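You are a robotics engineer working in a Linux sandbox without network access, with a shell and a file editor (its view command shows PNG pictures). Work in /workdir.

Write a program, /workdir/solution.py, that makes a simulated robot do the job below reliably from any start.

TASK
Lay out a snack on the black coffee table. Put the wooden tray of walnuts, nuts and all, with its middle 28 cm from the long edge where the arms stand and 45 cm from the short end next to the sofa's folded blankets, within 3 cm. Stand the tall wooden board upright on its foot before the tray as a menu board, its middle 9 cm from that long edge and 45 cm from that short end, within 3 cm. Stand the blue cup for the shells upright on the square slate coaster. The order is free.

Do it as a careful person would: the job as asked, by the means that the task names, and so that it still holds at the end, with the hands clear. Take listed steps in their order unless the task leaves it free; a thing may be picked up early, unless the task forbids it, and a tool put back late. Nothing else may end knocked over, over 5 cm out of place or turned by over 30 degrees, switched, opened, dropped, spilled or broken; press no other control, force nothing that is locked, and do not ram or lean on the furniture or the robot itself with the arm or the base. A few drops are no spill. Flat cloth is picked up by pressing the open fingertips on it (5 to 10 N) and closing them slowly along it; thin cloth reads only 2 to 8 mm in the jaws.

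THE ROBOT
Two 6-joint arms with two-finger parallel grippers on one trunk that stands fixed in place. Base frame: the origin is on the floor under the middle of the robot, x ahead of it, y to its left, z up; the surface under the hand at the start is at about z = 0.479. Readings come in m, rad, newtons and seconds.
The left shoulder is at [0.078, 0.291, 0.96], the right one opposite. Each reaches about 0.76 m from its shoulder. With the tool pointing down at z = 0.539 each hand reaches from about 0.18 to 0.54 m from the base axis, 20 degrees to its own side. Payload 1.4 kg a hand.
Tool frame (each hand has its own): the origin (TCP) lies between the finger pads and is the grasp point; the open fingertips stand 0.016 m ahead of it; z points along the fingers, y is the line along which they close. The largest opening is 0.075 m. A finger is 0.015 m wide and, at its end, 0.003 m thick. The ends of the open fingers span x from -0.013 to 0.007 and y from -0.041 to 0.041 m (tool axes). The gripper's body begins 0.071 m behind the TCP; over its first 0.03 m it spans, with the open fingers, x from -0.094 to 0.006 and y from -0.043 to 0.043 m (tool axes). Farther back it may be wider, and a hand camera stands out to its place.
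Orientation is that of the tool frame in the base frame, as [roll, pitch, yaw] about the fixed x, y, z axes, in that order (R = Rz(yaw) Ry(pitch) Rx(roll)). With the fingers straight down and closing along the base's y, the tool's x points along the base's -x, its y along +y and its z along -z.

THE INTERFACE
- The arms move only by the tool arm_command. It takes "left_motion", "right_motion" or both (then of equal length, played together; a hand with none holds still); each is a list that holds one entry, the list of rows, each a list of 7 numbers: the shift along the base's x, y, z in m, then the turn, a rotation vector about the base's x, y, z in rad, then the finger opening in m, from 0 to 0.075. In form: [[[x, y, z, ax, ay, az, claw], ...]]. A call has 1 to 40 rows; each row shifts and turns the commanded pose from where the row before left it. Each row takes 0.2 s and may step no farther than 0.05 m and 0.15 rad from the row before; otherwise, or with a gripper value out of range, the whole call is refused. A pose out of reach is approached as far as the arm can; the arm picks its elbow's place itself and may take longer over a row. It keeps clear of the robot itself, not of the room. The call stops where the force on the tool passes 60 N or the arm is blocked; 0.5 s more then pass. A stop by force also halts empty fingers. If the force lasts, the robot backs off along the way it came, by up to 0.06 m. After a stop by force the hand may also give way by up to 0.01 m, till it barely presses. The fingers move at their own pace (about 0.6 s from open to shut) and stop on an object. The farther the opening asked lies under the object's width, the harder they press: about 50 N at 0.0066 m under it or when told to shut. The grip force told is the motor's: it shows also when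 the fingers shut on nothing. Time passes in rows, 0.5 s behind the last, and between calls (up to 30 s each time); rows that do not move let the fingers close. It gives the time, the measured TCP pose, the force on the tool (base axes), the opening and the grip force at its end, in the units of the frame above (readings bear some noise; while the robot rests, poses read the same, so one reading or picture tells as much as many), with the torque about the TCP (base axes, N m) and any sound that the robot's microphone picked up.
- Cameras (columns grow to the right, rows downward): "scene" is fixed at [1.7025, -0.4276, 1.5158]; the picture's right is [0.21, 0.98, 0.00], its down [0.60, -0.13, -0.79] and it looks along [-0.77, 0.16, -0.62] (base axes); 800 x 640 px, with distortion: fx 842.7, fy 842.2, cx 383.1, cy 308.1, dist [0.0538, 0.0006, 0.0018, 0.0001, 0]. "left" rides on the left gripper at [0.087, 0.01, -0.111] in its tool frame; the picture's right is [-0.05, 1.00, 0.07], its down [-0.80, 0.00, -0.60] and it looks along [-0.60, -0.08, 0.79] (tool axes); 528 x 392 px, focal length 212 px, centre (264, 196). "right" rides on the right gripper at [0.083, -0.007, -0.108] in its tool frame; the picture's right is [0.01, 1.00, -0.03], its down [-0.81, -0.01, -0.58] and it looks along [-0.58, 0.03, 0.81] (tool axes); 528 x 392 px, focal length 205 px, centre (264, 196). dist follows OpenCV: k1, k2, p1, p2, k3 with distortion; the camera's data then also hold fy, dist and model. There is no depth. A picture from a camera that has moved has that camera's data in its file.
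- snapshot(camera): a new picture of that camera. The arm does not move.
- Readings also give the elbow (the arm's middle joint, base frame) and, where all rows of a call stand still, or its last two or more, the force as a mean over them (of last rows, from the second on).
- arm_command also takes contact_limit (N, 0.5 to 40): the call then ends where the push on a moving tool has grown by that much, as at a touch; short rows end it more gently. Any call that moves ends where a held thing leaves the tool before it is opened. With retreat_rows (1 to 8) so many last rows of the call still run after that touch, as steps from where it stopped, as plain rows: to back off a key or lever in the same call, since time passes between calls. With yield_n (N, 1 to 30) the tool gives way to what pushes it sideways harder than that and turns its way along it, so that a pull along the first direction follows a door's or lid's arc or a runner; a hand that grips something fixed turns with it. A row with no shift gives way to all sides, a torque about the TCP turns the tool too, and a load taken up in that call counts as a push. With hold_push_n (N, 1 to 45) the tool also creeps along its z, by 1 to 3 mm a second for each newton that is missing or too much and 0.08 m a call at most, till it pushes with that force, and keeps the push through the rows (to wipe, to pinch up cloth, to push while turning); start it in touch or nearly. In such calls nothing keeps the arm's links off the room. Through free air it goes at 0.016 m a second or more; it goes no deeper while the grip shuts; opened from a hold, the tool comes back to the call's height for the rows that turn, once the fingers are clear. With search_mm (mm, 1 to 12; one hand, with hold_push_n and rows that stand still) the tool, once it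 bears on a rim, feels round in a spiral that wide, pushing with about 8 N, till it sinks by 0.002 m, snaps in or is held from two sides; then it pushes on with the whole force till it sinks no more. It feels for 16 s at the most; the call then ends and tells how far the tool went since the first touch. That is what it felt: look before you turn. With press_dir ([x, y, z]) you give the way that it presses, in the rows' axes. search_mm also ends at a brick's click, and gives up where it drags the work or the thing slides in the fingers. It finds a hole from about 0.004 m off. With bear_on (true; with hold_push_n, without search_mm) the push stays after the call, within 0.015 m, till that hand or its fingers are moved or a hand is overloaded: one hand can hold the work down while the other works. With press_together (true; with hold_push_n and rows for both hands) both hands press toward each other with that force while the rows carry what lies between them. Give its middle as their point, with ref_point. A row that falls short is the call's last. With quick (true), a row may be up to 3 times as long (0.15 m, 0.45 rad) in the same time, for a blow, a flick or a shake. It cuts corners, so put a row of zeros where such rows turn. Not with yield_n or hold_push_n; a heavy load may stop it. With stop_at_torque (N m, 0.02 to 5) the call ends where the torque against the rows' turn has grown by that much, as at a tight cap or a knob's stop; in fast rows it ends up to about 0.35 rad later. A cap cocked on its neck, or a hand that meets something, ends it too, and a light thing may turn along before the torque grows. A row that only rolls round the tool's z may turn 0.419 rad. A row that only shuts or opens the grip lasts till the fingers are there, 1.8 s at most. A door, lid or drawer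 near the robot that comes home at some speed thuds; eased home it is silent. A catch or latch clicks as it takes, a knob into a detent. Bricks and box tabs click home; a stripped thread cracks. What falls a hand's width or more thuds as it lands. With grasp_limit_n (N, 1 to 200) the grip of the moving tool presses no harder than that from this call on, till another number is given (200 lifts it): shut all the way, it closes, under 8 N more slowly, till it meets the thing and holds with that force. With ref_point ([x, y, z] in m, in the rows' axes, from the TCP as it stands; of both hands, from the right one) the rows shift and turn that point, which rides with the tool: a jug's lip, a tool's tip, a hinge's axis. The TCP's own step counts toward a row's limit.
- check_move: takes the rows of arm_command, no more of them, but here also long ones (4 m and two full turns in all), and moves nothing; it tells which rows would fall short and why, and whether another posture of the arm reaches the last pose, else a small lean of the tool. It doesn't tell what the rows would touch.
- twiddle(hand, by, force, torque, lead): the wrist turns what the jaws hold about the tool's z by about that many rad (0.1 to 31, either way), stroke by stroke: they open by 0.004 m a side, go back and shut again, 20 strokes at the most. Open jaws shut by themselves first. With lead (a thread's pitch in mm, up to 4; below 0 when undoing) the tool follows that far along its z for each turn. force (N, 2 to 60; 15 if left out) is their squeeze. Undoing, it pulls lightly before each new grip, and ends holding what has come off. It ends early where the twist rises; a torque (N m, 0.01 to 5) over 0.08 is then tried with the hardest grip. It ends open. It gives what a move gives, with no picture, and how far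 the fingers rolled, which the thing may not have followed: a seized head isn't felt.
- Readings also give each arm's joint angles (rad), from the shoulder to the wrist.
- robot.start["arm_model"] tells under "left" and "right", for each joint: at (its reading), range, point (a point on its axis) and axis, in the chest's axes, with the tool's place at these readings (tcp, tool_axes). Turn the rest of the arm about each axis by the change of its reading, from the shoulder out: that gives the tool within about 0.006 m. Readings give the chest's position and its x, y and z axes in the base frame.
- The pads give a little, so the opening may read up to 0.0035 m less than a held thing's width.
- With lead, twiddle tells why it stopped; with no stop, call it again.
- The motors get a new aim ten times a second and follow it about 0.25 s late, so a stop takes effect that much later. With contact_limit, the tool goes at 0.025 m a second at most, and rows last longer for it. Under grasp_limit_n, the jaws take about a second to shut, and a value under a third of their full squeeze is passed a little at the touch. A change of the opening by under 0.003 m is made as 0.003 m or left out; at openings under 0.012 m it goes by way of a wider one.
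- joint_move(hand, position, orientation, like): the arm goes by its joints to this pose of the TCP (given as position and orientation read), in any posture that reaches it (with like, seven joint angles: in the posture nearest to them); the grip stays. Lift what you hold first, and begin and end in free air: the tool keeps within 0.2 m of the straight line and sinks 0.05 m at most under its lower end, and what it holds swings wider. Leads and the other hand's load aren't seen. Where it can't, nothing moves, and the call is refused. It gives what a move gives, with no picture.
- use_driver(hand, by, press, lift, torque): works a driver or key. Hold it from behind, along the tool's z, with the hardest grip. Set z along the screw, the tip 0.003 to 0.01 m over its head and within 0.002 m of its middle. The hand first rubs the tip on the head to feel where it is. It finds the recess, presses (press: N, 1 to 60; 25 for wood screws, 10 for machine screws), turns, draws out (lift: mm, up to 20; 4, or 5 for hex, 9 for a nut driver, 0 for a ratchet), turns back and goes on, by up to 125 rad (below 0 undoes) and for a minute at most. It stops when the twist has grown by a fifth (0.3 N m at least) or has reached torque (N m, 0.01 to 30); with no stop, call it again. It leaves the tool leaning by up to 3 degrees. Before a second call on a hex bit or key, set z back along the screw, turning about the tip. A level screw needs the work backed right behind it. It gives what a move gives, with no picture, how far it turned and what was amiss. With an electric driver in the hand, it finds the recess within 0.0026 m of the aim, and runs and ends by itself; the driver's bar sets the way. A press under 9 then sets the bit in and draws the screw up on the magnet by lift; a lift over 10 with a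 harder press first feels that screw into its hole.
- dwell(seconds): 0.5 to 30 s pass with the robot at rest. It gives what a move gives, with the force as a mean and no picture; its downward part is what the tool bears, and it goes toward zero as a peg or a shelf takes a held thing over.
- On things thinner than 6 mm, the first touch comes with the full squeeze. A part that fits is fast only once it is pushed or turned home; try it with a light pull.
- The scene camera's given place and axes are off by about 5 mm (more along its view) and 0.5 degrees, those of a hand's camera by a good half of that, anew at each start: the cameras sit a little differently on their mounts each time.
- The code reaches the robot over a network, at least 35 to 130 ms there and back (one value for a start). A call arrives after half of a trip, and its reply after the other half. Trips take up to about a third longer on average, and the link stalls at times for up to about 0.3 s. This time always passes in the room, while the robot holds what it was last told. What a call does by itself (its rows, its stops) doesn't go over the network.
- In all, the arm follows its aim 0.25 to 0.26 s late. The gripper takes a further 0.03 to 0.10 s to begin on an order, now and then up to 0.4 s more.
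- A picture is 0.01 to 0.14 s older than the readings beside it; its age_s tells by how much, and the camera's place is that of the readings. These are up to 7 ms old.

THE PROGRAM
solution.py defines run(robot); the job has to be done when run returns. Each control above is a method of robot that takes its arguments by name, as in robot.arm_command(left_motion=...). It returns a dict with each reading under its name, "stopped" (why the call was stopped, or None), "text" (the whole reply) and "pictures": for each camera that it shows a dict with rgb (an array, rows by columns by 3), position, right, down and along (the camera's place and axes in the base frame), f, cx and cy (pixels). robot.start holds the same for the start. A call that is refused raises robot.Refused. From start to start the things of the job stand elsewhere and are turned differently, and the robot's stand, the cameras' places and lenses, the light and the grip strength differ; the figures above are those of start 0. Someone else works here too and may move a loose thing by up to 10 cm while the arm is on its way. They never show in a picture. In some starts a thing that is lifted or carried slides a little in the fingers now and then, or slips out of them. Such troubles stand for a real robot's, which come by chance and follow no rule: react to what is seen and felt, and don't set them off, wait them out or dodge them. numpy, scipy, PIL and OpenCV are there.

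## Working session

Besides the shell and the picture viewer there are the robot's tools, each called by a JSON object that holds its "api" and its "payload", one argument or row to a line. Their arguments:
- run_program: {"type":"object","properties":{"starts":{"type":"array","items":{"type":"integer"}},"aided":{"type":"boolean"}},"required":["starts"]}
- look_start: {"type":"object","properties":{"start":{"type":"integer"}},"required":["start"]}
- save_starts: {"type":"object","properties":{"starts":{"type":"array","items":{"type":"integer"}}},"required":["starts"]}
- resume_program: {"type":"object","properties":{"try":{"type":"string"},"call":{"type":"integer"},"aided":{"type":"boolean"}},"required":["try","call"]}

Start 0 reads:
clock: 0.0
left_position: [0.3791, 0.1128, 0.8946]
left_orientation: [3.14, 0.009, 3.138]
left_ft_force: [-1.0, 1.0, -0.1]
left_ft_torque: [0.01, -0.04, -0.02]
left_grip_width: 0.075
left_gripper_force: 0.0
left_joint angles: [0.478, 0.557, 0.0, 1.449, 1.129, 1.578, 0.476]
left_elbow: [0.202, 0.2259, 1.1839]
right_position: [0.3522, -0.1762, 0.8552]
right_orientation: [3.135, -0.002, -3.14]
right_ft_force: [-0.1, 0.1, 0.0]
right_ft_torque: [-0.02, -0.01, -0.05]
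right_grip_width: 0.075
right_gripper_force: 0.0
right_joint angles: [0.351, 0.424, 0.0, 1.815, 0.901, 1.564, 0.347]
right_elbow: [0.1811, -0.256, 1.2009]
chest position: [0.0001, 0.0, 0.9601]
chest axes: [[1.0, 0.0, 0.0], [0.0, 1.0, 0.0], [0.0, 0.0, 1.0]]
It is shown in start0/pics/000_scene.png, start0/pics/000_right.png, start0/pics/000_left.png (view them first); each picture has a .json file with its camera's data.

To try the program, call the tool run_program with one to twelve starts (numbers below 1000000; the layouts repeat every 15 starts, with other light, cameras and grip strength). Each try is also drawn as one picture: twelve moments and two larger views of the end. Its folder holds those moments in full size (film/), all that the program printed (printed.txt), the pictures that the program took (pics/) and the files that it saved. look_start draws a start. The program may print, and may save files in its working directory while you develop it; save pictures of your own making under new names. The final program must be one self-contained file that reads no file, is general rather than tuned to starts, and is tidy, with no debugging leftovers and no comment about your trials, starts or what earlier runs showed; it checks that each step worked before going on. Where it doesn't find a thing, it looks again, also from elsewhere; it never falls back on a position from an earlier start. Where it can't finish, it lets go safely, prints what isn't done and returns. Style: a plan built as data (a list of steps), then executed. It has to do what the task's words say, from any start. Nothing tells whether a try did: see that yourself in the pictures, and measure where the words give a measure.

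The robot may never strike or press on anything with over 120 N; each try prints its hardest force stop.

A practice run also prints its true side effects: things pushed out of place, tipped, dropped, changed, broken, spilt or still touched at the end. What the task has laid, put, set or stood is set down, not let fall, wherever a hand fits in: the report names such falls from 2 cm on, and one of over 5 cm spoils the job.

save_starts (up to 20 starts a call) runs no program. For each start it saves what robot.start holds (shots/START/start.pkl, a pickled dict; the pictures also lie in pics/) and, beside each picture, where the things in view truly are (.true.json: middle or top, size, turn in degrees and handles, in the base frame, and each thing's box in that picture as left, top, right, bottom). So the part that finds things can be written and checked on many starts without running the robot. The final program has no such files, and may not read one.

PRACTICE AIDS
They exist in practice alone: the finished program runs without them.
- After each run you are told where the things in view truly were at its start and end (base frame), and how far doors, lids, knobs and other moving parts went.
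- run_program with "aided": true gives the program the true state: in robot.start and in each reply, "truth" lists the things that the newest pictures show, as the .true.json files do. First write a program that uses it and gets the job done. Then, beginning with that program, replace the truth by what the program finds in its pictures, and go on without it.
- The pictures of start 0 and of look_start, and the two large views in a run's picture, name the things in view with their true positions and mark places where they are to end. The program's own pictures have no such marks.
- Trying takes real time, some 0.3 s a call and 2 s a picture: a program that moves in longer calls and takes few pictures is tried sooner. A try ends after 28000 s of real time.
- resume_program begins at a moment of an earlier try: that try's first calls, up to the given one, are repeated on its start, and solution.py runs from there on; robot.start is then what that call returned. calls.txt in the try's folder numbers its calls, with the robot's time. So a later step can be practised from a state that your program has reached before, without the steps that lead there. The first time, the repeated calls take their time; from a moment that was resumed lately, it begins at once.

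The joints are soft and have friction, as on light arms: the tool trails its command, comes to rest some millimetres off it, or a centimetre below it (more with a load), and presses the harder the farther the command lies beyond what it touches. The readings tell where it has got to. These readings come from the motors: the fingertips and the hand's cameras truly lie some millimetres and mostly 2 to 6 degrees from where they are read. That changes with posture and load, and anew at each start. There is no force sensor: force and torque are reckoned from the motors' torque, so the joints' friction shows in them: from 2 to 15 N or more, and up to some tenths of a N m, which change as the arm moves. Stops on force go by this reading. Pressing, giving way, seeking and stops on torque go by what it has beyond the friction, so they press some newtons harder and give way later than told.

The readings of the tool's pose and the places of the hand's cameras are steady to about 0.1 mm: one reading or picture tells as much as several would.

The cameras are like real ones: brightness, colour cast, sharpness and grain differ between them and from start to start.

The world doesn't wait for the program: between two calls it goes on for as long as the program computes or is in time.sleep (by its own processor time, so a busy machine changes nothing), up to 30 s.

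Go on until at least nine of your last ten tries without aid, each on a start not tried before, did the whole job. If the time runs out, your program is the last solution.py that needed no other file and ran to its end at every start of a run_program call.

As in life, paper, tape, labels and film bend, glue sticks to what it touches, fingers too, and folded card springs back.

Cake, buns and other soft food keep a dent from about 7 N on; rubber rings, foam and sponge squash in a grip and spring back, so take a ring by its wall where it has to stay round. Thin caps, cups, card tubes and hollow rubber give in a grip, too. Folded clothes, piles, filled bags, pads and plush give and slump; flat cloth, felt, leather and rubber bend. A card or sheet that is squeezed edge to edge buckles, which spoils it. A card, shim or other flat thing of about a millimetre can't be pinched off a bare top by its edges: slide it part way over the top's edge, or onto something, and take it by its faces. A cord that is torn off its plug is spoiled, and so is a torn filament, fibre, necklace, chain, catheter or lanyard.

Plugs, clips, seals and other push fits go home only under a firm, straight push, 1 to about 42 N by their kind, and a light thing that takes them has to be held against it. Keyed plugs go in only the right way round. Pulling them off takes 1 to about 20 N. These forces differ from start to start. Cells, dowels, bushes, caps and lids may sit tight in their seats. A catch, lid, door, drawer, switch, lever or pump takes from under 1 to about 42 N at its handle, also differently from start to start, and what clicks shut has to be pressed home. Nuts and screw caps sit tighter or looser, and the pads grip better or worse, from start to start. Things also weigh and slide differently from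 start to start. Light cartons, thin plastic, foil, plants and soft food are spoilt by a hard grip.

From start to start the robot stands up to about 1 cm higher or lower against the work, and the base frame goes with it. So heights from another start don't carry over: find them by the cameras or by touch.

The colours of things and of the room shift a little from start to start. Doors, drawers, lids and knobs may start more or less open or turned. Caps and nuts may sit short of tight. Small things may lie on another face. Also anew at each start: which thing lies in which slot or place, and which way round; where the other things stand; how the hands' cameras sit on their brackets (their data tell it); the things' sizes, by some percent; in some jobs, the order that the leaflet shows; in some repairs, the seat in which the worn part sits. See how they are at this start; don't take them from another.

```bash
cd /workdir; ls -laR . | head -50; for f in start0/pics/*.json; do echo $f; cat $f; echo; done; nproc; free -g; python3 -c "import cv2, scipy, numpy; print(cv2.__version__, scipy.__version__, numpy.__version__)"; pip list 2>/dev/null
```

```text
.:
total 16
drwxr-xr-x  4 agent agent 4096 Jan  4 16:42 .
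drwxr-xr-x 22 root  root  4096 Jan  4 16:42 ..
drwxr-xr-x  2 agent agent 4096 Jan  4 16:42 pics
drwxr-xr-x  3 agent agent 4096 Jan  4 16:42 start0

./pics:
total 8
drwxr-xr-x 2 agent agent 4096 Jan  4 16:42 .
drwxr-xr-x 4 agent agent 4096 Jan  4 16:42 ..

./start0:
total 12
drwxr-xr-x 3 agent agent 4096 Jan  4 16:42 .
drwxr-xr-x 4 agent agent 4096 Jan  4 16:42 ..
drwxr-xr-x 2 agent agent 4096 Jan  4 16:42 pics

./start0/pics:
total 1408
drwxr-xr-x 2 agent agent   4096 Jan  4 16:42 .
drwxr-xr-x 3 agent agent   4096 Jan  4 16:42 ..
-rw-r--r-- 1 agent agent    198 Jan  1  1970 000_left.json
-rw-r--r-- 1 agent agent 346591 Jan  1  1970 000_left.png
-rw-r--r-- 1 agent agent    198 Jan  1  1970 000_right.json
-rw-r--r-- 1 agent agent 319486 Jan  1  1970 000_right.png
-rw-r--r-- 1 agent agent    275 Jan  1  1970 000_scene.json
-rw-r--r-- 1 agent agent 751520 Jan  1  1970 000_scene.png
start0/pics/000_left.json
{"position": [0.2914, 0.1239, 1.0053], "right": [0.0508, 0.9965, -0.0671], "down": [0.7919, 0.0007, 0.6107], "along": [0.6086, -0.0842, -0.789], "f": 211.7, "cx": 264.0, "cy": 196.0, "age_s": 0.041}
start0/pics/000_right.json
{"position": [0.2691, -0.184, 0.9634], "right": [-0.0161, 0.9992, 0.036], "down": [0.8126, -0.0079, 0.5826], "along": [0.5825, 0.0386, -0.8119], "f": 205.3, "cx": 264.0, "cy": 196.0, "age_s": 0.045}
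start0/pics/000_scene.json
{"position": [1.7025, -0.4276, 1.5158], "right": [0.2079, 0.9782, 0.0], "down": [0.6042, -0.1284, -0.7864], "along": [-0.7692, 0.1635, -0.6177], "f": 842.7, "cx": 383.1, "cy": 308.1, "fy": 842.2, "dist": [0.0538, 0.0006, 0.0018, 0.0001, 0], "model": "radial", "age_s": 0.044}
2
               total        used        free      shared  buff/cache   available
Mem:               3           0           3           0           0           3
Swap:              0           0           0
4.12.0 1.16.1 2.3.5
```

View /workdir/start0/pics/000_scene.png

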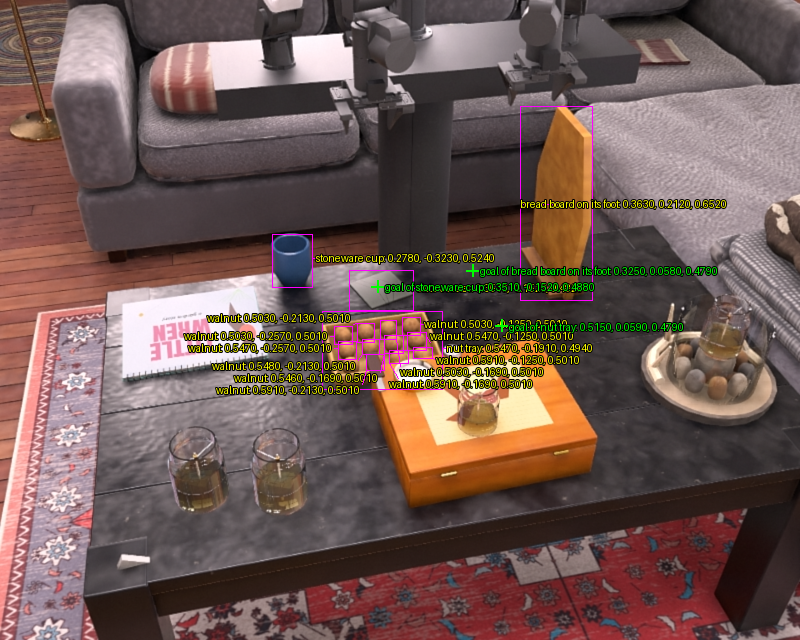

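View /workdir/start0/pics/000_right.png

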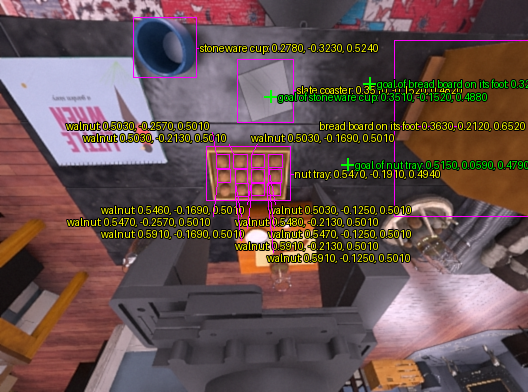

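View /workdir/start0/pics/000_left.png

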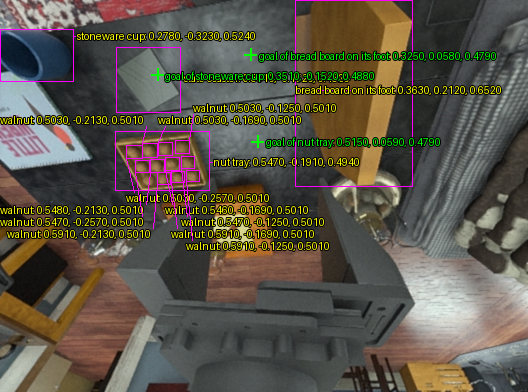

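{"api": "save_starts", "payload": {
  "starts": [0,1,2,3,4,5,6,7,8,9,10,11,12,13,14,15,16,17,18,19]
}}

```text
shots/0: start.pkl, pics/000_scene.true.json, pics/000_right.true.json, pics/000_left.true.json
shots/1: start.pkl, pics/000_scene.true.json, pics/000_right.true.json, pics/000_left.true.json
shots/2: start.pkl, pics/000_scene.true.json, pics/000_right.true.json, pics/000_left.true.json
shots/3: start.pkl, pics/000_scene.true.json, pics/000_right.true.json, pics/000_left.true.json
shots/4: start.pkl, pics/000_scene.true.json, pics/000_right.true.json, pics/000_left.true.json
shots/5: start.pkl, pics/000_scene.true.json, pics/000_right.true.json, pics/000_left.true.json
shots/6: start.pkl, pics/000_scene.true.json, pics/000_right.true.json, pics/000_left.true.json
shots/7: start.pkl, pics/000_scene.true.json, pics/000_right.true.json, pics/000_left.true.json
shots/8: start.pkl, pics/000_scene.true.json, pics/000_right.true.json, pics/000_left.true.json
shots/9: start.pkl, pics/000_scene.true.json, pics/000_right.true.json, pics/000_left.true.json
shots/10: start.pkl, pics/000_scene.true.json, pics/000_right.true.json, pics/000_left.true.json
shots/11: start.pkl, pics/000_scene.true.json, pics/000_right.true.json, pics/000_left.true.json
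shots/12: start.pkl, pics/000_scene.true.json, pics/000_right.true.json, pics/000_left.true.json
shots/13: start.pkl, pics/000_scene.true.json, pics/000_right.true.json, pics/000_left.true.json
shots/14: start.pkl, pics/000_scene.true.json, pics/000_right.true.json, pics/000_left.true.json
shots/15: start.pkl, pics/000_scene.true.json, pics/000_right.true.json, pics/000_left.true.json
shots/16: start.pkl, pics/000_scene.true.json, pics/000_right.true.json, pics/000_left.true.json
shots/17: start.pkl, pics/000_scene.true.json, pics/000_right.true.json, pics/000_left.true.json
shots/18: start.pkl, pics/000_scene.true.json, pics/000_right.true.json, pics/000_left.true.json
shots/19: start.pkl, pics/000_scene.true.json, pics/000_right.true.json, pics/000_left.true.json
```

```bash
cd /workdir; ls -R shots/0; cat shots/0/pics/000_scene.true.json; python3 -c "
import pickle
d=pickle.load(open('shots/0/start.pkl','rb'))
for k,v in d.items():
    if k=='pictures':
        for c,p in v.items():
            print(c,{a:(b if a!='rgb' else b.shape) for a,b in p.items()})
    else: print(k,repr(v))
"
```

```text
shots/0:
pics
start.pkl

shots/0/pics:
000_left.json
000_left.png
000_left.true.json
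000_right.json
000_right.png
000_right.true.json
000_scene.json
000_scene.png
000_scene.true.json
{"time_s": 0.0, "things": [{"name": "nut tray", "centre": [0.547, -0.191, 0.494], "size": [0.2, 0.15, 0.03], "yaw": -90.0, "tilt": 0, "foot_top_z": [0.479, 0.509], "box": [322, 311, 442, 389]}, {"name": "coffee table top", "top": [0.596, -0.096, 0.479], "size": [1.04, 0.64], "yaw": -90.0}, {"name": "bread board on its foot", "centre": [0.363, 0.212, 0.652], "size": [0.237, 0.075, 0.346], "yaw": 0.0, "tilt": 0, "foot_top_z": [0.479, 0.826], "box": [520, 106, 592, 300]}, {"name": "stoneware cup", "centre": [0.278, -0.323, 0.524], "size": [0.08, 0.069, 0.09], "yaw": -114.0, "tilt": 0, "foot_top_z": [0.479, 0.569], "box": [272, 234, 312, 287]}, {"name": "slate coaster", "centre": [0.351, -0.152, 0.482], "size": [0.098, 0.098, 0.006], "yaw": 108.0, "tilt": 0, "foot_top_z": [0.479, 0.485], "box": [349, 270, 413, 310]}, {"name": "walnut", "centre": [0.503, -0.169, 0.501], "size": [0.036, 0.031, 0.033], "yaw": -50.0, "tilt": 0, "foot_top_z": [0.484, 0.517], "box": [380, 320, 396, 339]}, {"name": "walnut", "centre": [0.503, -0.213, 0.501], "size": [0.035, 0.032, 0.034], "yaw": -10.0, "tilt": 0, "foot_top_z": [0.484, 0.518], "box": [357, 323, 374, 342]}, {"name": "walnut", "centre": [0.503, -0.125, 0.501], "size": [0.035, 0.032, 0.034], "yaw": -90.0, "tilt": 0, "foot_top_z": [0.484, 0.518], "box": [402, 317, 420, 335]}, {"name": "walnut", "centre": [0.503, -0.257, 0.501], "size": [0.035, 0.031, 0.034], "yaw": 30.0, "tilt": 0, "foot_top_z": [0.484, 0.518], "box": [334, 326, 352, 344]}, {"name": "walnut", "centre": [0.546, -0.169, 0.501], "size": [0.035, 0.031, 0.034], "yaw": 110.0, "tilt": 0, "foot_top_z": [0.484, 0.518], "box": [384, 335, 403, 353]}, {"name": "walnut", "centre": [0.548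, -0.213, 0.501], "size": [0.035, 0.032, 0.034], "yaw": 150.0, "tilt": 4, "foot_top_z": [0.482, 0.519], "box": [362, 339, 379, 354]}, {"name": "walnut", "centre": [0.547, -0.125, 0.501], "size": [0.035, 0.032, 0.034], "yaw": 70.0, "tilt": 0, "foot_top_z": [0.484, 0.518], "box": [407, 332, 426, 350]}, {"name": "walnut", "centre": [0.547, -0.257, 0.501], "size": [0.036, 0.031, 0.033], "yaw": -170.0, "tilt": 0, "foot_top_z": [0.484, 0.517], "box": [338, 341, 356, 359]}, {"name": "walnut", "centre": [0.591, -0.169, 0.501], "size": [0.034, 0.031, 0.033], "yaw": -90.0, "tilt": 0, "foot_top_z": [0.484, 0.518], "box": [389, 350, 408, 363]}, {"name": "walnut", "centre": [0.591, -0.213, 0.501], "size": [0.036, 0.031, 0.034], "yaw": -50.0, "tilt": 0, "foot_top_z": [0.484, 0.518], "box": [366, 354, 384, 370]}, {"name": "walnut", "centre": [0.591, -0.125, 0.501], "size": [0.035, 0.032, 0.033], "yaw": -130.0, "tilt": 0, "foot_top_z": [0.484, 0.518], "box": [413, 347, 432, 358]}]}stopped None
text 'clock: 0.0\nleft_position: [0.3791, 0.1128, 0.8946]\nleft_orientation: [3.14, 0.009, 3.138]\nleft_ft_force: [-1.0, 1.0, -0.1]\nleft_ft_torque: [0.01, -0.04, -0.02]\nleft_grip_width: 0.075\nleft_gripper_force: 0.0\nleft_joint angles: [0.478, 0.557, 0.0, 1.449, 1.129, 1.578, 0.476]\nleft_elbow: [0.202, 0.2259, 1.1839]\nright_position: [0.3522, -0.1762, 0.8552]\nright_orientation: [3.135, -0.002, -3.14]\nright_ft_force: [-0.1, 0.1, 0.0]\nright_ft_torque: [-0.02, -0.01, -0.05]\nright_grip_width: 0.075\nright_gripper_force: 0.0\nright_joint angles: [0.351, 0.424, 0.0, 1.815, 0.901, 1.564, 0.347]\nright_elbow: [0.1811, -0.256, 1.2009]\nchest position: [0.0001, 0.0, 0.9601]\nchest axes: [[1.0, 0.0, 0.0], [0.0, 1.0, 0.0], [0.0, 0.0, 1.0]]'
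clock 0.0
left_position [0.3791, 0.1128, 0.8946]
left_orientation [3.14, 0.009, 3.138]
left_ft_force [-1.0, 1.0, -0.1]
left_ft_torque [0.01, -0.04, -0.02]
left_grip_width 0.075
left_gripper_force 0.0
left_joint angles [0.478, 0.557, 0.0, 1.449, 1.129, 1.578, 0.476]
left_elbow [0.202, 0.2259, 1.1839]
right_position [0.3522, -0.1762, 0.8552]
right_orientation [3.135, -0.002, -3.14]
right_ft_force [-0.1, 0.1, 0.0]
right_ft_torque [-0.02, -0.01, -0.05]
right_grip_width 0.075
right_gripper_force 0.0
right_joint angles [0.351, 0.424, 0.0, 1.815, 0.901, 1.564, 0.347]
right_elbow [0.1811, -0.256, 1.2009]
chest position [0.0001, 0.0, 0.9601]
chest axes [[1.0, 0.0, 0.0], [0.0, 1.0, 0.0], [0.0, 0.0, 1.0]]
scene {'position': array([ 1.7025, -0.4276,  1.5158]), 'right': array([0.2079, 0.9782, 0.    ]), 'down': array([ 0.6042, -0.1284, -0.7864]), 'along': array([-0.7692,  0.1635, -0.6177]), 'f': 842.7, 'cx': 383.1, 'cy': 308.1, 'fy': 842.2, 'dist': array([0.0538, 0.0006, 0.0018, 0.0001, 0.    ]), 'model': 'radial', 'age_s': 0.044, 'rgb': (640, 800, 3)}
right {'position': array([ 0.2691, -0.184 ,  0.9634]), 'right': array([-0.0161,  0.9992,  0.036 ]), 'down': array([ 0.8126, -0.0079,  0.5826]), 'along': array([ 0.5825,  0.0386, -0.8119]), 'f': 205.3, 'cx': 264.0, 'cy': 196.0, 'age_s': 0.045, 'rgb': (392, 528, 3)}
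left {'position': array([0.2914, 0.1239, 1.0053]), 'right': array([ 0.0508,  0.9965, -0.0671]), 'down': array([7.919e-01, 7.000e-04, 6.107e-01]), 'along': array([ 0.6086, -0.0842, -0.789 ]), 'f': 211.7, 'cx': 264.0, 'cy': 196.0, 'age_s': 0.041, 'rgb': (392, 528, 3)}
arm_model {'left': {'at': [0.47909, 0.55693, 0.0, 1.44827, 1.12958, 1.57708, 0.47578], 'range': [[-2.58309, 3.01942], [-1.53589, 2.05949], [0.0, 0.0], [0.03491, 3.05433], [-1.53589, 1.53589], [0.03491, 3.10669], [-2.05949, 2.05949]], 'point': [[0.06, 0.3, -0.0409], [0.0777, 0.2908, 0.0], [0.0777, 0.2908, 0.0], [0.2016, 0.2264, 0.2241], [0.4212, 0.1123, 0.1754], [0.4567, 0.0939, 0.1017], [0.422, 0.1122, 0.0661]], 'axis': [[0.0, 0.0, -1.0], [0.461, 0.8874, 0.0], [0.0, 0.0, 0.0], [0.461, 0.8874, 0.0], [0.461, 0.8874, 0.0], [0.8874, -0.461, 0.0068], [-0.0089, -0.0024, 1.0]], 'slides': [False, False, False, False, False, False, False], 'tcp': [0.3792, 0.1127, -0.0653], 'tool_axes': [[-1.0, 0.0033, -0.0089], [0.0033, 1.0, 0.0025], [0.0089, 0.0024, -1.0]]}, 'right': {'at': [0.35029, 0.42446, 0.0, 1.81602, 0.90042, 1.56451, 0.34802], 'range': [[-2.58309, 3.01942], [-1.53589, 2.05949], [0.0, 0.0], [0.03491, 3.05433], [-1.53589, 1.53589], [0.03491, 3.10669], [-2.05949, 2.05949]], 'point': [[0.06, -0.3, -0.0409], [0.0788, -0.2931, 0.0], [0.0788, -0.2931, 0.0], [0.1809, -0.2558, 0.2406], [0.3963, -0.1771, 0.1356], [0.4335, -0.1635, 0.0616], [0.3963, -0.1769, 0.0263]], 'axis': [[0.0, 0.0, 1.0], [-0.3432, 0.9393, 0.0], [0.0, 0.0, 0.0], [-0.3432, 0.9393, 0.0], [-0.3432, 0.9393, 0.0], [-0.9393, -0.3432, -0.0008], [-0.0014, 0.0061, -1.0]], 'slides': [False, False, False, False, False, False, False], 'tcp': [0.3521, -0.1762, -0.1047], 'tool_axes': [[-1.0, -0.0023, 0.0013], [-0.0023, 1.0, 0.0061], [-0.0014, 0.0061, -1.0]]}}
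```

```bash
cd /workdir; mkdir -p dev view; cat > dev/list.py <<'E'
import json,pickle,sys
for s in map(int,sys.argv[1:]):
    d=pickle.load(open(f'shots/{s}/start.pkl','rb'))
    th={}
    for c in ('scene','left','right'):
        for t in json.load(open(f'shots/{s}/pics/000_{c}.true.json'))['things']:
            if t['name']!='walnut': th[t['name']]=t
    print(s, 'cam',d['pictures']['scene']['position'],d['pictures']['scene']['f'],'L',d['left_position'],'R',d['right_position'])
    for n,t in sorted(th.items()):
        print('   ',n,t.get('centre',t.get('top')),t['size'],t['yaw'],t.get('tilt'))
E
python3 dev/list.py $(seq 0 19)
python3 -c "
from PIL import Image
for k in range(4):
    im=Image.new('RGB',(1600,1280))
    for i in range(4):
        im.paste(Image.open(f'shots/{k*4+i}/pics/000_scene.png'),((i%2)*800,(i//2)*640))
    im.save(f'view/m{k}.png')
"
```

```text
0 cam [ 1.7025 -0.4276  1.5158] 842.7 L [0.3791, 0.1128, 0.8946] R [0.3522, -0.1762, 0.8552]
    bread board on its foot [0.363, 0.212, 0.652] [0.237, 0.075, 0.346] 0.0 0
    coffee table top [0.596, -0.096, 0.479] [1.04, 0.64] -90.0 None
    nut tray [0.547, -0.191, 0.494] [0.2, 0.15, 0.03] -90.0 0
    slate coaster [0.351, -0.152, 0.482] [0.098, 0.098, 0.006] 108.0 0
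    stoneware cup [0.278, -0.323, 0.524] [0.08, 0.069, 0.09] -114.0 0
1 cam [ 1.4094 -0.3124  1.3945] 672.1 L [0.3844, 0.0956, 0.8077] R [0.4257, -0.2834, 0.8122]
    bread board on its foot [0.472, 0.23, 0.655] [0.217, 0.086, 0.343] -3.0 0
    coffee table top [0.613, -0.157, 0.484] [1.04, 0.64] -93.0 None
    key fob [0.692, -0.29, 0.566] [0.021, 0.086, 0.005] -93.0 0
    nut tray [0.559, -0.25, 0.499] [0.2, 0.15, 0.03] -93.0 0
    slate coaster [0.355, -0.204, 0.487] [0.095, 0.095, 0.006] 38.0 0
    stoneware cup [0.311, -0.367, 0.527] [0.077, 0.067, 0.087] 43.0 0
2 cam [ 1.2288 -0.7104  1.3874] 526.7 L [0.3755, 0.1156, 0.824] R [0.2919, -0.5615, 0.8378]
    bread board on its foot [0.462, 0.278, 0.661] [0.223, 0.079, 0.361] -4.0 0
    coffee table top [0.608, -0.148, 0.481] [1.04, 0.64] -94.0 None
    nut tray [0.552, -0.24, 0.496] [0.2, 0.15, 0.03] -94.0 0
    picture book [0.38, -0.542, 0.486] [0.272, 0.206, 0.009] -83.0 0
    slate coaster [0.383, -0.158, 0.484] [0.094, 0.094, 0.006] 65.0 0
    stoneware cup [0.314, -0.293, 0.524] [0.077, 0.066, 0.086] -147.0 0
3 cam [ 1.0955 -0.7399  1.4875] 478.7 L [0.3315, 0.0442, 0.8149] R [0.3459, -0.1896, 0.8891]
    bread board on its foot [0.539, 0.315, 0.66] [0.233, 0.079, 0.345] -4.0 0
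    coffee table top [0.608, -0.152, 0.488] [1.04, 0.64] -94.0 None
    nut tray [0.551, -0.244, 0.503] [0.2, 0.15, 0.03] -94.0 0
    slate coaster [0.293, -0.218, 0.49] [0.093, 0.093, 0.006] -75.0 0
    stoneware cup [0.375, -0.387, 0.53] [0.076, 0.065, 0.085] 173.0 0
4 cam [ 1.2269 -0.9211  1.2548] 545.2 L [0.3318, 0.0475, 0.8416] R [0.416, -0.3778, 0.8875]
    bread board on its foot [0.536, 0.162, 0.66] [0.21, 0.077, 0.359] -6.0 0
    coffee table top [0.624, -0.215, 0.481] [1.04, 0.64] -96.0 None
    key fob [0.692, -0.357, 0.565] [0.021, 0.084, 0.005] -96.0 0
    nut tray [0.564, -0.304, 0.496] [0.2, 0.15, 0.03] -96.0 0
    slate coaster [0.369, -0.241, 0.484] [0.091, 0.091, 0.006] 91.0 0
    stoneware cup [0.311, -0.349, 0.523] [0.074, 0.064, 0.084] -79.0 0
5 cam [1.2843 0.0687 1.5122] 633.4 L [0.3559, 0.1749, 0.8886] R [0.4258, -0.1853, 0.7817]
    bread board on its foot [0.33, 0.43, 0.647] [0.224, 0.081, 0.34] 6.0 0
    coffee table top [0.59, -0.032, 0.476] [1.04, 0.64] -84.0 None
    key fob [0.687, -0.155, 0.56] [0.021, 0.087, 0.005] -84.0 0
    nut tray [0.551, -0.132, 0.491] [0.2, 0.15, 0.03] -84.0 0
    slate coaster [0.376, -0.18, 0.479] [0.091, 0.091, 0.006] -103.0 0
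    stoneware cup [0.339, -0.306, 0.518] [0.074, 0.064, 0.084] -91.0 0
6 cam [ 1.3043 -0.4599  1.4357] 563.0 L [0.3274, 0.0683, 0.8964] R [0.425, -0.2163, 0.7952]
    bread board on its foot [0.392, 0.365, 0.658] [0.213, 0.077, 0.344] 1.0 0
    coffee table top [0.583, -0.125, 0.486] [1.04, 0.64] -89.0 NoneTraceback (most recent call last):
  File "/workdir/dev/list.py", line 10, in <module>
    print('   ',n,t.get('centre',t.get('top')),t['size'],t['yaw'],t.get('tilt'))
                                               ~^^^^^^^^
KeyError: 'size'
```

View /workdir/view/m0.png

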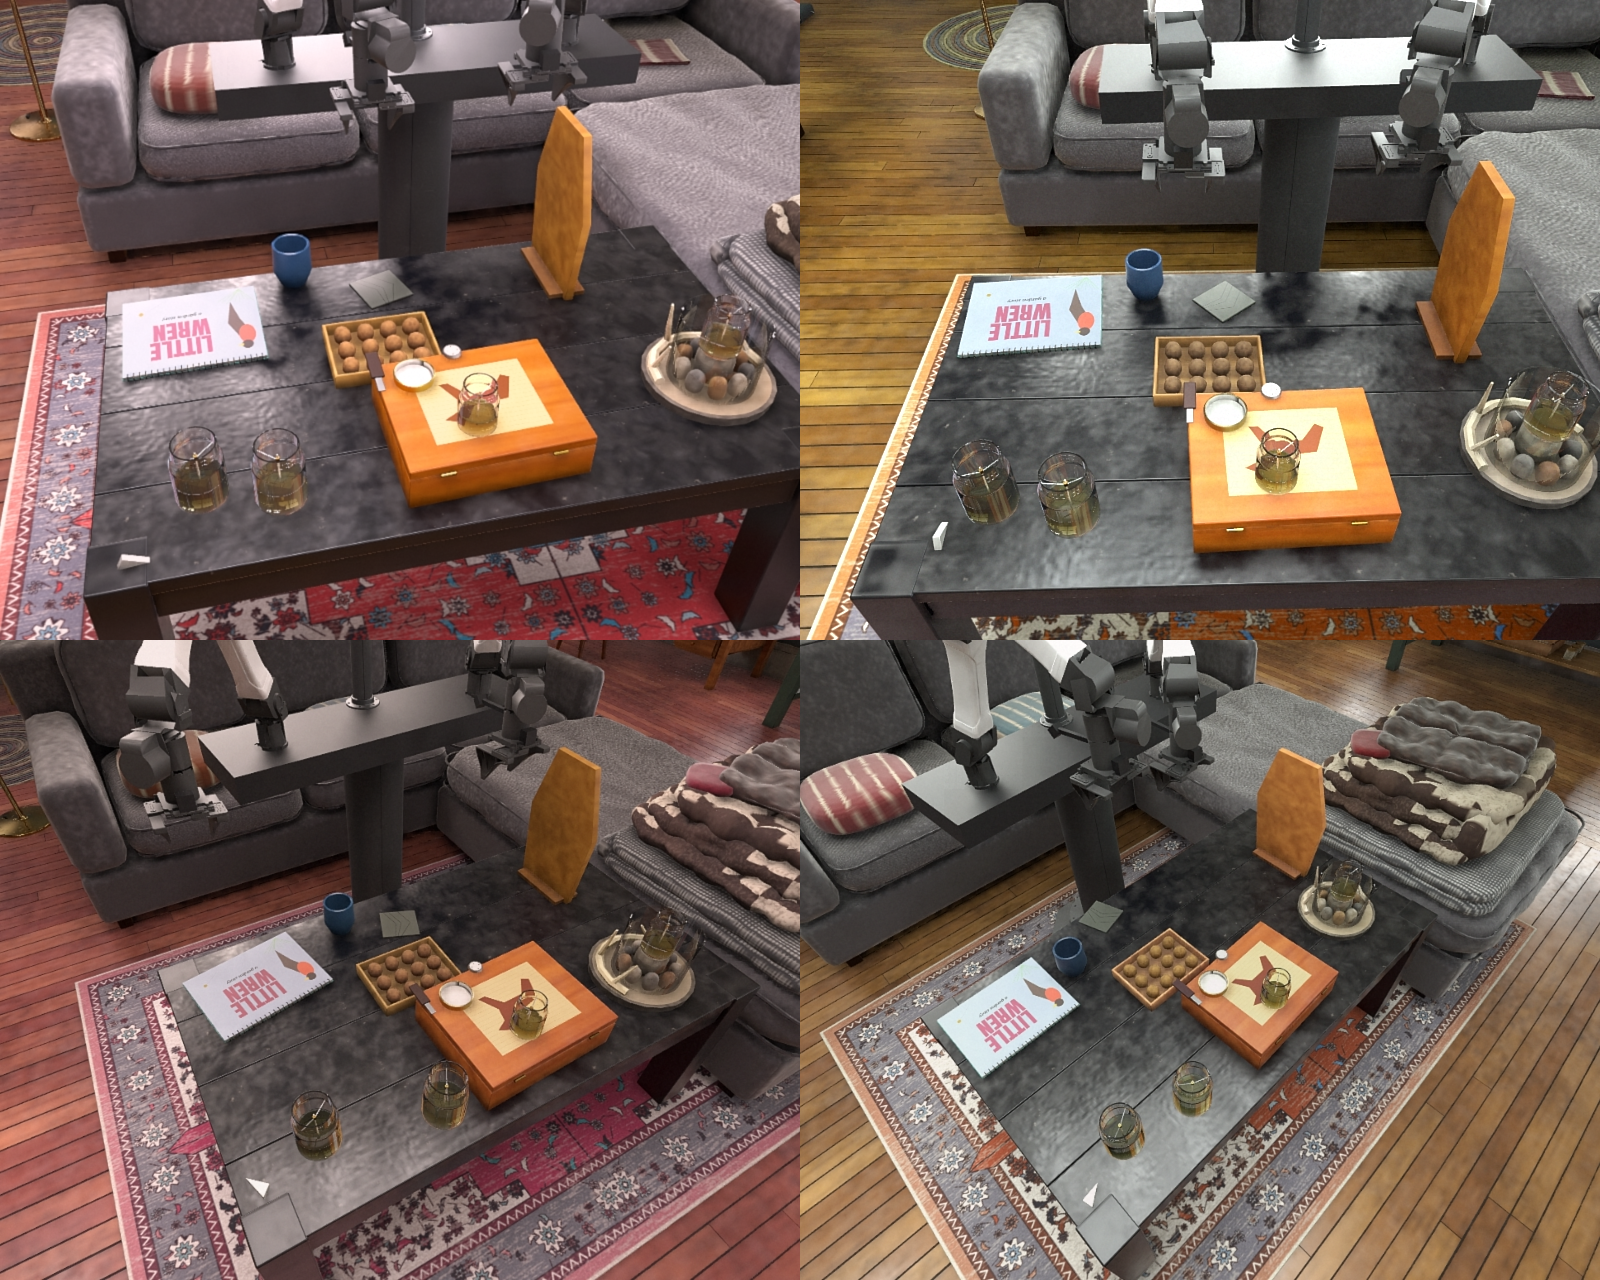

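```bash
cd /workdir; cat > dev/list.py <<'E'
import json,pickle,sys,numpy as np
for s in map(int,sys.argv[1:]):
    d=pickle.load(open(f'shots/{s}/start.pkl','rb'))
    th={}
    for c in ('scene','left','right'):
        for t in json.load(open(f'shots/{s}/pics/000_{c}.true.json'))['things']:
            if t['name']!='walnut': th[t['name']]=t
    print(s, 'cam',d['pictures']['scene']['position'],d['pictures']['scene']['f'],'L',d['left_position'],'R',d['right_position'])
    T=th['coffee table top']; a=np.radians(T['yaw']+90); R=np.array([[np.cos(a),-np.sin(a)],[np.sin(a),np.cos(a)]])
    for n,t in sorted(th.items()):
        c=t.get('centre',t.get('top'))
        if 'size' not in t: print('   ',t); continue
        q=R.T@(np.array(c[:2])-T['top'][:2])
        print('   ',n[:12],c,t['size'],t['yaw'],'uv',np.round([q[0]+.32,.52-q[1]],3))
E
python3 dev/list.py $(seq 0 16)
```

```text
0 cam [ 1.7025 -0.4276  1.5158] 842.7 L [0.3791, 0.1128, 0.8946] R [0.3522, -0.1762, 0.8552]
    bread board  [0.363, 0.212, 0.652] [0.237, 0.075, 0.346] 0.0 uv [0.087 0.212]
    coffee table [0.596, -0.096, 0.479] [1.04, 0.64] -90.0 uv [0.32 0.52]
    nut tray [0.547, -0.191, 0.494] [0.2, 0.15, 0.03] -90.0 uv [0.271 0.615]
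    slate coaste [0.351, -0.152, 0.482] [0.098, 0.098, 0.006] 108.0 uv [0.075 0.576]
    stoneware cu [0.278, -0.323, 0.524] [0.08, 0.069, 0.09] -114.0 uv [0.002 0.747]
1 cam [ 1.4094 -0.3124  1.3945] 672.1 L [0.3844, 0.0956, 0.8077] R [0.4257, -0.2834, 0.8122]
    bread board  [0.472, 0.23, 0.655] [0.217, 0.086, 0.343] -3.0 uv [0.159 0.141]
    coffee table [0.613, -0.157, 0.484] [1.04, 0.64] -93.0 uv [0.32 0.52]
    key fob [0.692, -0.29, 0.566] [0.021, 0.086, 0.005] -93.0 uv [0.406 0.649]
    nut tray [0.559, -0.25, 0.499] [0.2, 0.15, 0.03] -93.0 uv [0.271 0.616]
    slate coaste [0.355, -0.204, 0.487] [0.095, 0.095, 0.006] 38.0 uv [0.065 0.58 ]
    stoneware cu [0.311, -0.367, 0.527] [0.077, 0.067, 0.087] 43.0 uv [0.029 0.746]
2 cam [ 1.2288 -0.7104  1.3874] 526.7 L [0.3755, 0.1156, 0.824] R [0.2919, -0.5615, 0.8378]
    bread board  [0.462, 0.278, 0.661] [0.223, 0.079, 0.361] -4.0 uv [0.145 0.105]
    coffee table [0.608, -0.148, 0.481] [1.04, 0.64] -94.0 uv [0.32 0.52]
    nut tray [0.552, -0.24, 0.496] [0.2, 0.15, 0.03] -94.0 uv [0.271 0.616]
    picture book [0.38, -0.542, 0.486] [0.272, 0.206, 0.009] -83.0 uv [0.12  0.929]
    slate coaste [0.383, -0.158, 0.484] [0.094, 0.094, 0.006] 65.0 uv [0.096 0.546]
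    stoneware cu [0.314, -0.293, 0.524] [0.077, 0.066, 0.086] -147.0 uv [0.037 0.685]
3 cam [ 1.0955 -0.7399  1.4875] 478.7 L [0.3315, 0.0442, 0.8149] R [0.3459, -0.1896, 0.8891]
    bread board  [0.539, 0.315, 0.66] [0.233, 0.079, 0.345] -4.0 uv [0.219 0.059]
    coffee table [0.608, -0.152, 0.488] [1.04, 0.64] -94.0 uv [0.32 0.52]
    nut tray [0.551, -0.244, 0.503] [0.2, 0.15, 0.03] -94.0 uv [0.27  0.616]
    slate coaste [0.293, -0.218, 0.49] [0.093, 0.093, 0.006] -75.0 uv [0.01  0.608]
    stoneware cu [0.375, -0.387, 0.53] [0.076, 0.065, 0.085] 173.0 uv [0.104 0.771]
4 cam [ 1.2269 -0.9211  1.2548] 545.2 L [0.3318, 0.0475, 0.8416] R [0.416, -0.3778, 0.8875]
    bread board  [0.536, 0.162, 0.66] [0.21, 0.077, 0.359] -6.0 uv [0.193 0.154]
    coffee table [0.624, -0.215, 0.481] [1.04, 0.64] -96.0 uv [0.32 0.52]
    key fob [0.692, -0.357, 0.565] [0.021, 0.084, 0.005] -96.0 uv [0.402 0.654]
    nut tray [0.564, -0.304, 0.496] [0.2, 0.15, 0.03] -96.0 uv [0.27  0.615]
    slate coaste [0.369, -0.241, 0.484] [0.091, 0.091, 0.006] 91.0 uv [0.069 0.573]
    stoneware cu [0.311, -0.349, 0.523] [0.074, 0.064, 0.084] -79.0 uv [0.023 0.686]
5 cam [1.2843 0.0687 1.5122] 633.4 L [0.3559, 0.1749, 0.8886] R [0.4258, -0.1853, 0.7817]
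    bread board  [0.33, 0.43, 0.647] [0.224, 0.081, 0.34] 6.0 uv [0.11  0.033]
    coffee table [0.59, -0.032, 0.476] [1.04, 0.64] -84.0 uv [0.32 0.52]
    key fob [0.687, -0.155, 0.56] [0.021, 0.087, 0.005] -84.0 uv [0.404 0.652]
    nut tray [0.551, -0.132, 0.491] [0.2, 0.15, 0.03] -84.0 uv [0.271 0.615]
    slate coaste [0.376, -0.18, 0.479] [0.091, 0.091, 0.006] -103.0 uv [0.092 0.645]
    stoneware cu [0.339, -0.306, 0.518] [0.074, 0.064, 0.084] -91.0 uv [0.042 0.766]
6 cam [ 1.3043 -0.4599  1.4357] 563.0 L [0.3274, 0.0683, 0.8964] R [0.425, -0.2163, 0.7952]
    bread board  [0.392, 0.365, 0.658] [0.213, 0.077, 0.344] 1.0 uv [0.138 0.027]
    coffee table [0.583, -0.125, 0.486] [1.04, 0.64] -89.0 uv [0.32 0.52]
    {'name': 'keepsake box hasp', 'centre': [0.621, -0.146, 0.549], 'handles': [[0.613, -0.145, 0.535]], 'moves': 'turns', 'axis': [0.04, 1.0, 0.0], 'pivot': [0.627, -0.146, 0.566], 'now': -0.0, 'shut_open': [0.0, 100.0], 'box': [279, 199, 288, 214]}
    key fob [0.643, -0.309, 0.579] [0.024, 0.097, 0.005] -94.0 uv [0.377 0.705]
    nut tray [0.534, -0.221, 0.501] [0.2, 0.15, 0.03] -89.0 uv [0.269 0.615]
    slate coaste [0.334, -0.202, 0.489] [0.094, 0.094, 0.006] 60.0 uv [0.07  0.593]
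    stoneware cu [0.285, -0.358, 0.529] [0.076, 0.066, 0.086] -87.0 uv [0.018 0.748]
    watch [0.633, -0.155, 0.579] [0.033, 0.033, 0.007] -94.0 uv [0.369 0.551]
7 cam [ 0.9868 -0.6196  1.5873] 488.9 L [0.3703, 0.1424, 0.8251] R [0.3515, -0.1805, 0.8308]
    bread board  [0.508, 0.241, 0.674] [0.216, 0.084, 0.381] -2.0 uv [0.245 0.186]
    coffee table [0.571, -0.095, 0.484] [1.04, 0.64] -92.0 uv [0.32 0.52]
    key fob [0.647, -0.235, 0.571] [0.02, 0.083, 0.005] -92.0 uv [0.401 0.657]
    nut tray [0.519, -0.189, 0.499] [0.2, 0.15, 0.03] -92.0 uv [0.271 0.616]
    slate coaste [0.31, -0.158, 0.487] [0.097, 0.097, 0.006] -5.0 uv [0.061 0.592]
    stoneware cu [0.369, -0.32, 0.529] [0.079, 0.069, 0.089] 29.0 uv [0.126 0.752]
8 cam [ 1.4342 -0.6157  1.7546] 630.0 L [0.3855, 0.2459, 0.8307] R [0.3687, -0.1435, 0.8481]
    bread board  [0.392, 0.409, 0.66] [0.225, 0.083, 0.354] 6.0 uv [0.108 0.07 ]
    coffee table [0.65, -0.016, 0.483] [1.04, 0.64] -84.0 uv [0.32 0.52]
    nut tray [0.611, -0.116, 0.498] [0.2, 0.15, 0.03] -84.0 uv [0.271 0.615]
    slate coaste [0.427, -0.089, 0.486] [0.094, 0.094, 0.006] 42.0 uv [0.091 0.569]
    stoneware cu [0.479, -0.25, 0.526] [0.077, 0.067, 0.087] 72.0 uv [0.125 0.735]
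9 cam [ 0.9453 -0.1094  2.1256] 869.8 L [0.3755, 0.1223, 0.8165] R [0.4365, -0.2374, 0.8471]
    bread board  [0.343, 0.267, 0.662] [0.228, 0.077, 0.353] 3.0 uv [0.092 0.12 ]
    coffee table [0.592, -0.12, 0.485] [1.04, 0.64] -87.0 uv [0.32 0.52]
    key fob [0.686, -0.287, 0.571] [0.022, 0.091, 0.005] -92.0 uv [0.405 0.692]
    nut tray [0.548, -0.217, 0.5] [0.2, 0.15, 0.03] -87.0 uv [0.271 0.615]
    slate coaste [0.373, -0.164, 0.488] [0.094, 0.094, 0.006] 10.0 uv [0.099 0.552]
    stoneware cu [0.333, -0.366, 0.528] [0.077, 0.066, 0.086] -80.0 uv [0.048 0.752]
    watch [0.67, -0.146, 0.572] [0.036, 0.036, 0.007] -92.0 uv [0.397 0.55 ]
10 cam [ 1.0658 -0.4403  1.6045] 473.3 L [0.3578, 0.1684, 0.8524] R [0.3768, -0.1143, 0.8169]
    bread board  [0.351, 0.417, 0.656] [0.236, 0.084, 0.372] 2.0 uv [0.089 0.054]
    coffee table [0.598, -0.041, 0.47] [1.04, 0.64] -88.0 uv [0.32 0.52]
    {'name': 'keepsake box hasp', 'centre': [0.635, -0.027, 0.534], 'handles': [[0.628, -0.028, 0.52]], 'moves': 'turns', 'axis': [-0.07, 1.0, 0.0], 'pivot': [0.642, -0.027, 0.552], 'now': -0.0, 'shut_open': [0.0, 100.0], 'box': [274, 203, 281, 217]}
    nut tray [0.552, -0.138, 0.485] [0.2, 0.15, 0.03] -88.0 uv [0.271 0.615]
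    slate coaste [0.334, -0.095, 0.473] [0.094, 0.094, 0.006] -141.0 uv [0.054 0.565]
    stoneware cu [0.316, -0.246, 0.514] [0.077, 0.067, 0.087] 24.0 uv [0.031 0.715]
    watch [0.649, -0.036, 0.565] [0.037, 0.037, 0.007] -88.0 uv [0.371 0.517]
11 cam [ 1.3546 -0.2855  1.4187] 583.2 L [0.4264, 0.216, 0.7919] R [0.3635, -0.1544, 0.8353]
    bread board  [0.417, 0.353, 0.655] [0.23, 0.078, 0.346] 2.0 uv [0.152 0.125]
    coffee table [0.599, -0.036, 0.482] [1.04, 0.64] -88.0 uv [0.32 0.52]
    nut tray [0.553, -0.133, 0.497] [0.2, 0.15, 0.03] -88.0 uv [0.271 0.615]
    slate coaste [0.39, -0.144, 0.485] [0.096, 0.096, 0.006] -7.0 uv [0.107 0.621]
    stoneware cu [0.324, -0.273, 0.526] [0.079, 0.068, 0.089] 172.0 uv [0.037 0.747]
12 cam [ 1.0498 -0.5733  1.6165] 491.8 L [0.3496, 0.1862, 0.8735] R [0.3737, -0.1807, 0.838]
    bread board  [0.57, 0.362, 0.661] [0.216, 0.077, 0.367] -5.0 uv [0.183 0.075]
    coffee table [0.668, -0.093, 0.477] [1.04, 0.64] -95.0 uv [0.32 0.52]
    nut tray [0.61, -0.184, 0.492] [0.2, 0.15, 0.03] -95.0 uv [0.27  0.616]
    slate coaste [0.469, -0.135, 0.48] [0.094, 0.094, 0.006] -87.0 uv [0.125 0.579]
    stoneware cu [0.333, -0.245, 0.52] [0.077, 0.066, 0.086] -16.0 uv [-0.     0.701]
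13 cam [0.3522 0.1172 2.172 ] 711.6 L [0.3324, 0.044, 0.8138] R [0.3555, -0.2938, 0.8665]
    bread board  [0.367, 0.213, 0.665] [0.217, 0.076, 0.359] -2.0 uv [0.071 0.188]
    coffee table [0.604, -0.127, 0.486] [1.04, 0.64] -92.0 uv [0.32 0.52]
    nut tray [0.55, -0.22, 0.501] [0.2, 0.15, 0.03] -92.0 uv [0.269 0.615]
    slate coaste [0.328, -0.182, 0.489] [0.096, 0.096, 0.006] -177.0 uv [0.046 0.585]
    stoneware cu [0.333, -0.344, 0.53] [0.078, 0.068, 0.088] -7.0 uv [0.057 0.746]
    watch [0.661, -0.126, 0.569] [0.033, 0.033, 0.007] -74.0 uv [0.377 0.517]
14 cam [ 1.0716 -0.5988  1.6016] 450.8 L [0.3842, 0.1773, 0.8916] R [0.3865, -0.1585, 0.8542]
    bread board  [0.448, 0.382, 0.68] [0.207, 0.085, 0.381] -2.0 uv [0.097 0.057]
    coffee table [0.655, -0.089, 0.49] [1.04, 0.64] -92.0 uv [0.32 0.52]
    nut tray [0.602, -0.183, 0.505] [0.2, 0.15, 0.03] -92.0 uv [0.27  0.616]
    slate coaste [0.436, -0.155, 0.493] [0.093, 0.093, 0.006] 52.0 uv [0.103 0.594]
    stoneware cu [0.337, -0.327, 0.532] [0.076, 0.065, 0.085] 91.0 uv [0.01  0.769]
15 cam [ 1.1683 -0.3581  1.5839] 534.3 L [0.3815, 0.1037, 0.8888] R [0.3819, -0.2418, 0.8451]
    bread board  [0.363, 0.212, 0.652] [0.237, 0.075, 0.346] 0.0 uv [0.087 0.212]
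    coffee table [0.596, -0.096, 0.479] [1.04, 0.64] -90.0 uv [0.32 0.52]
    key fob [0.68, -0.228, 0.563] [0.023, 0.095, 0.005] -90.0 uv [0.404 0.652]
    nut tray [0.547, -0.191, 0.494] [0.2, 0.15, 0.03] -90.0 uv [0.271 0.615]
    slate coaste [0.351, -0.152, 0.482] [0.098, 0.098, 0.006] 108.0 uv [0.075 0.576]
    stoneware cu [0.278, -0.323, 0.524] [0.08, 0.069, 0.09] -114.0 uv [0.002 0.747]
16 cam [ 1.325  -0.3661  1.4778] 602.7 L [0.3252, 0.078, 0.89] R [0.3889, -0.3005, 0.8317]
    bread board  [0.472, 0.23, 0.655] [0.217, 0.086, 0.343] -3.0 uv [0.159 0.141]
    coffee table [0.613, -0.157, 0.484] [1.04, 0.64] -93.0 uv [0.32 0.52]
    nut tray [0.559, -0.25, 0.499] [0.2, 0.15, 0.03] -93.0 uv [0.271 0.616]
    slate coaste [0.355, -0.204, 0.487] [0.095, 0.095, 0.006] 38.0 uv [0.065 0.58 ]
    stoneware cu [0.311, -0.367, 0.527] [0.077, 0.067, 0.087] 43.0 uv [0.029 0.746]
```

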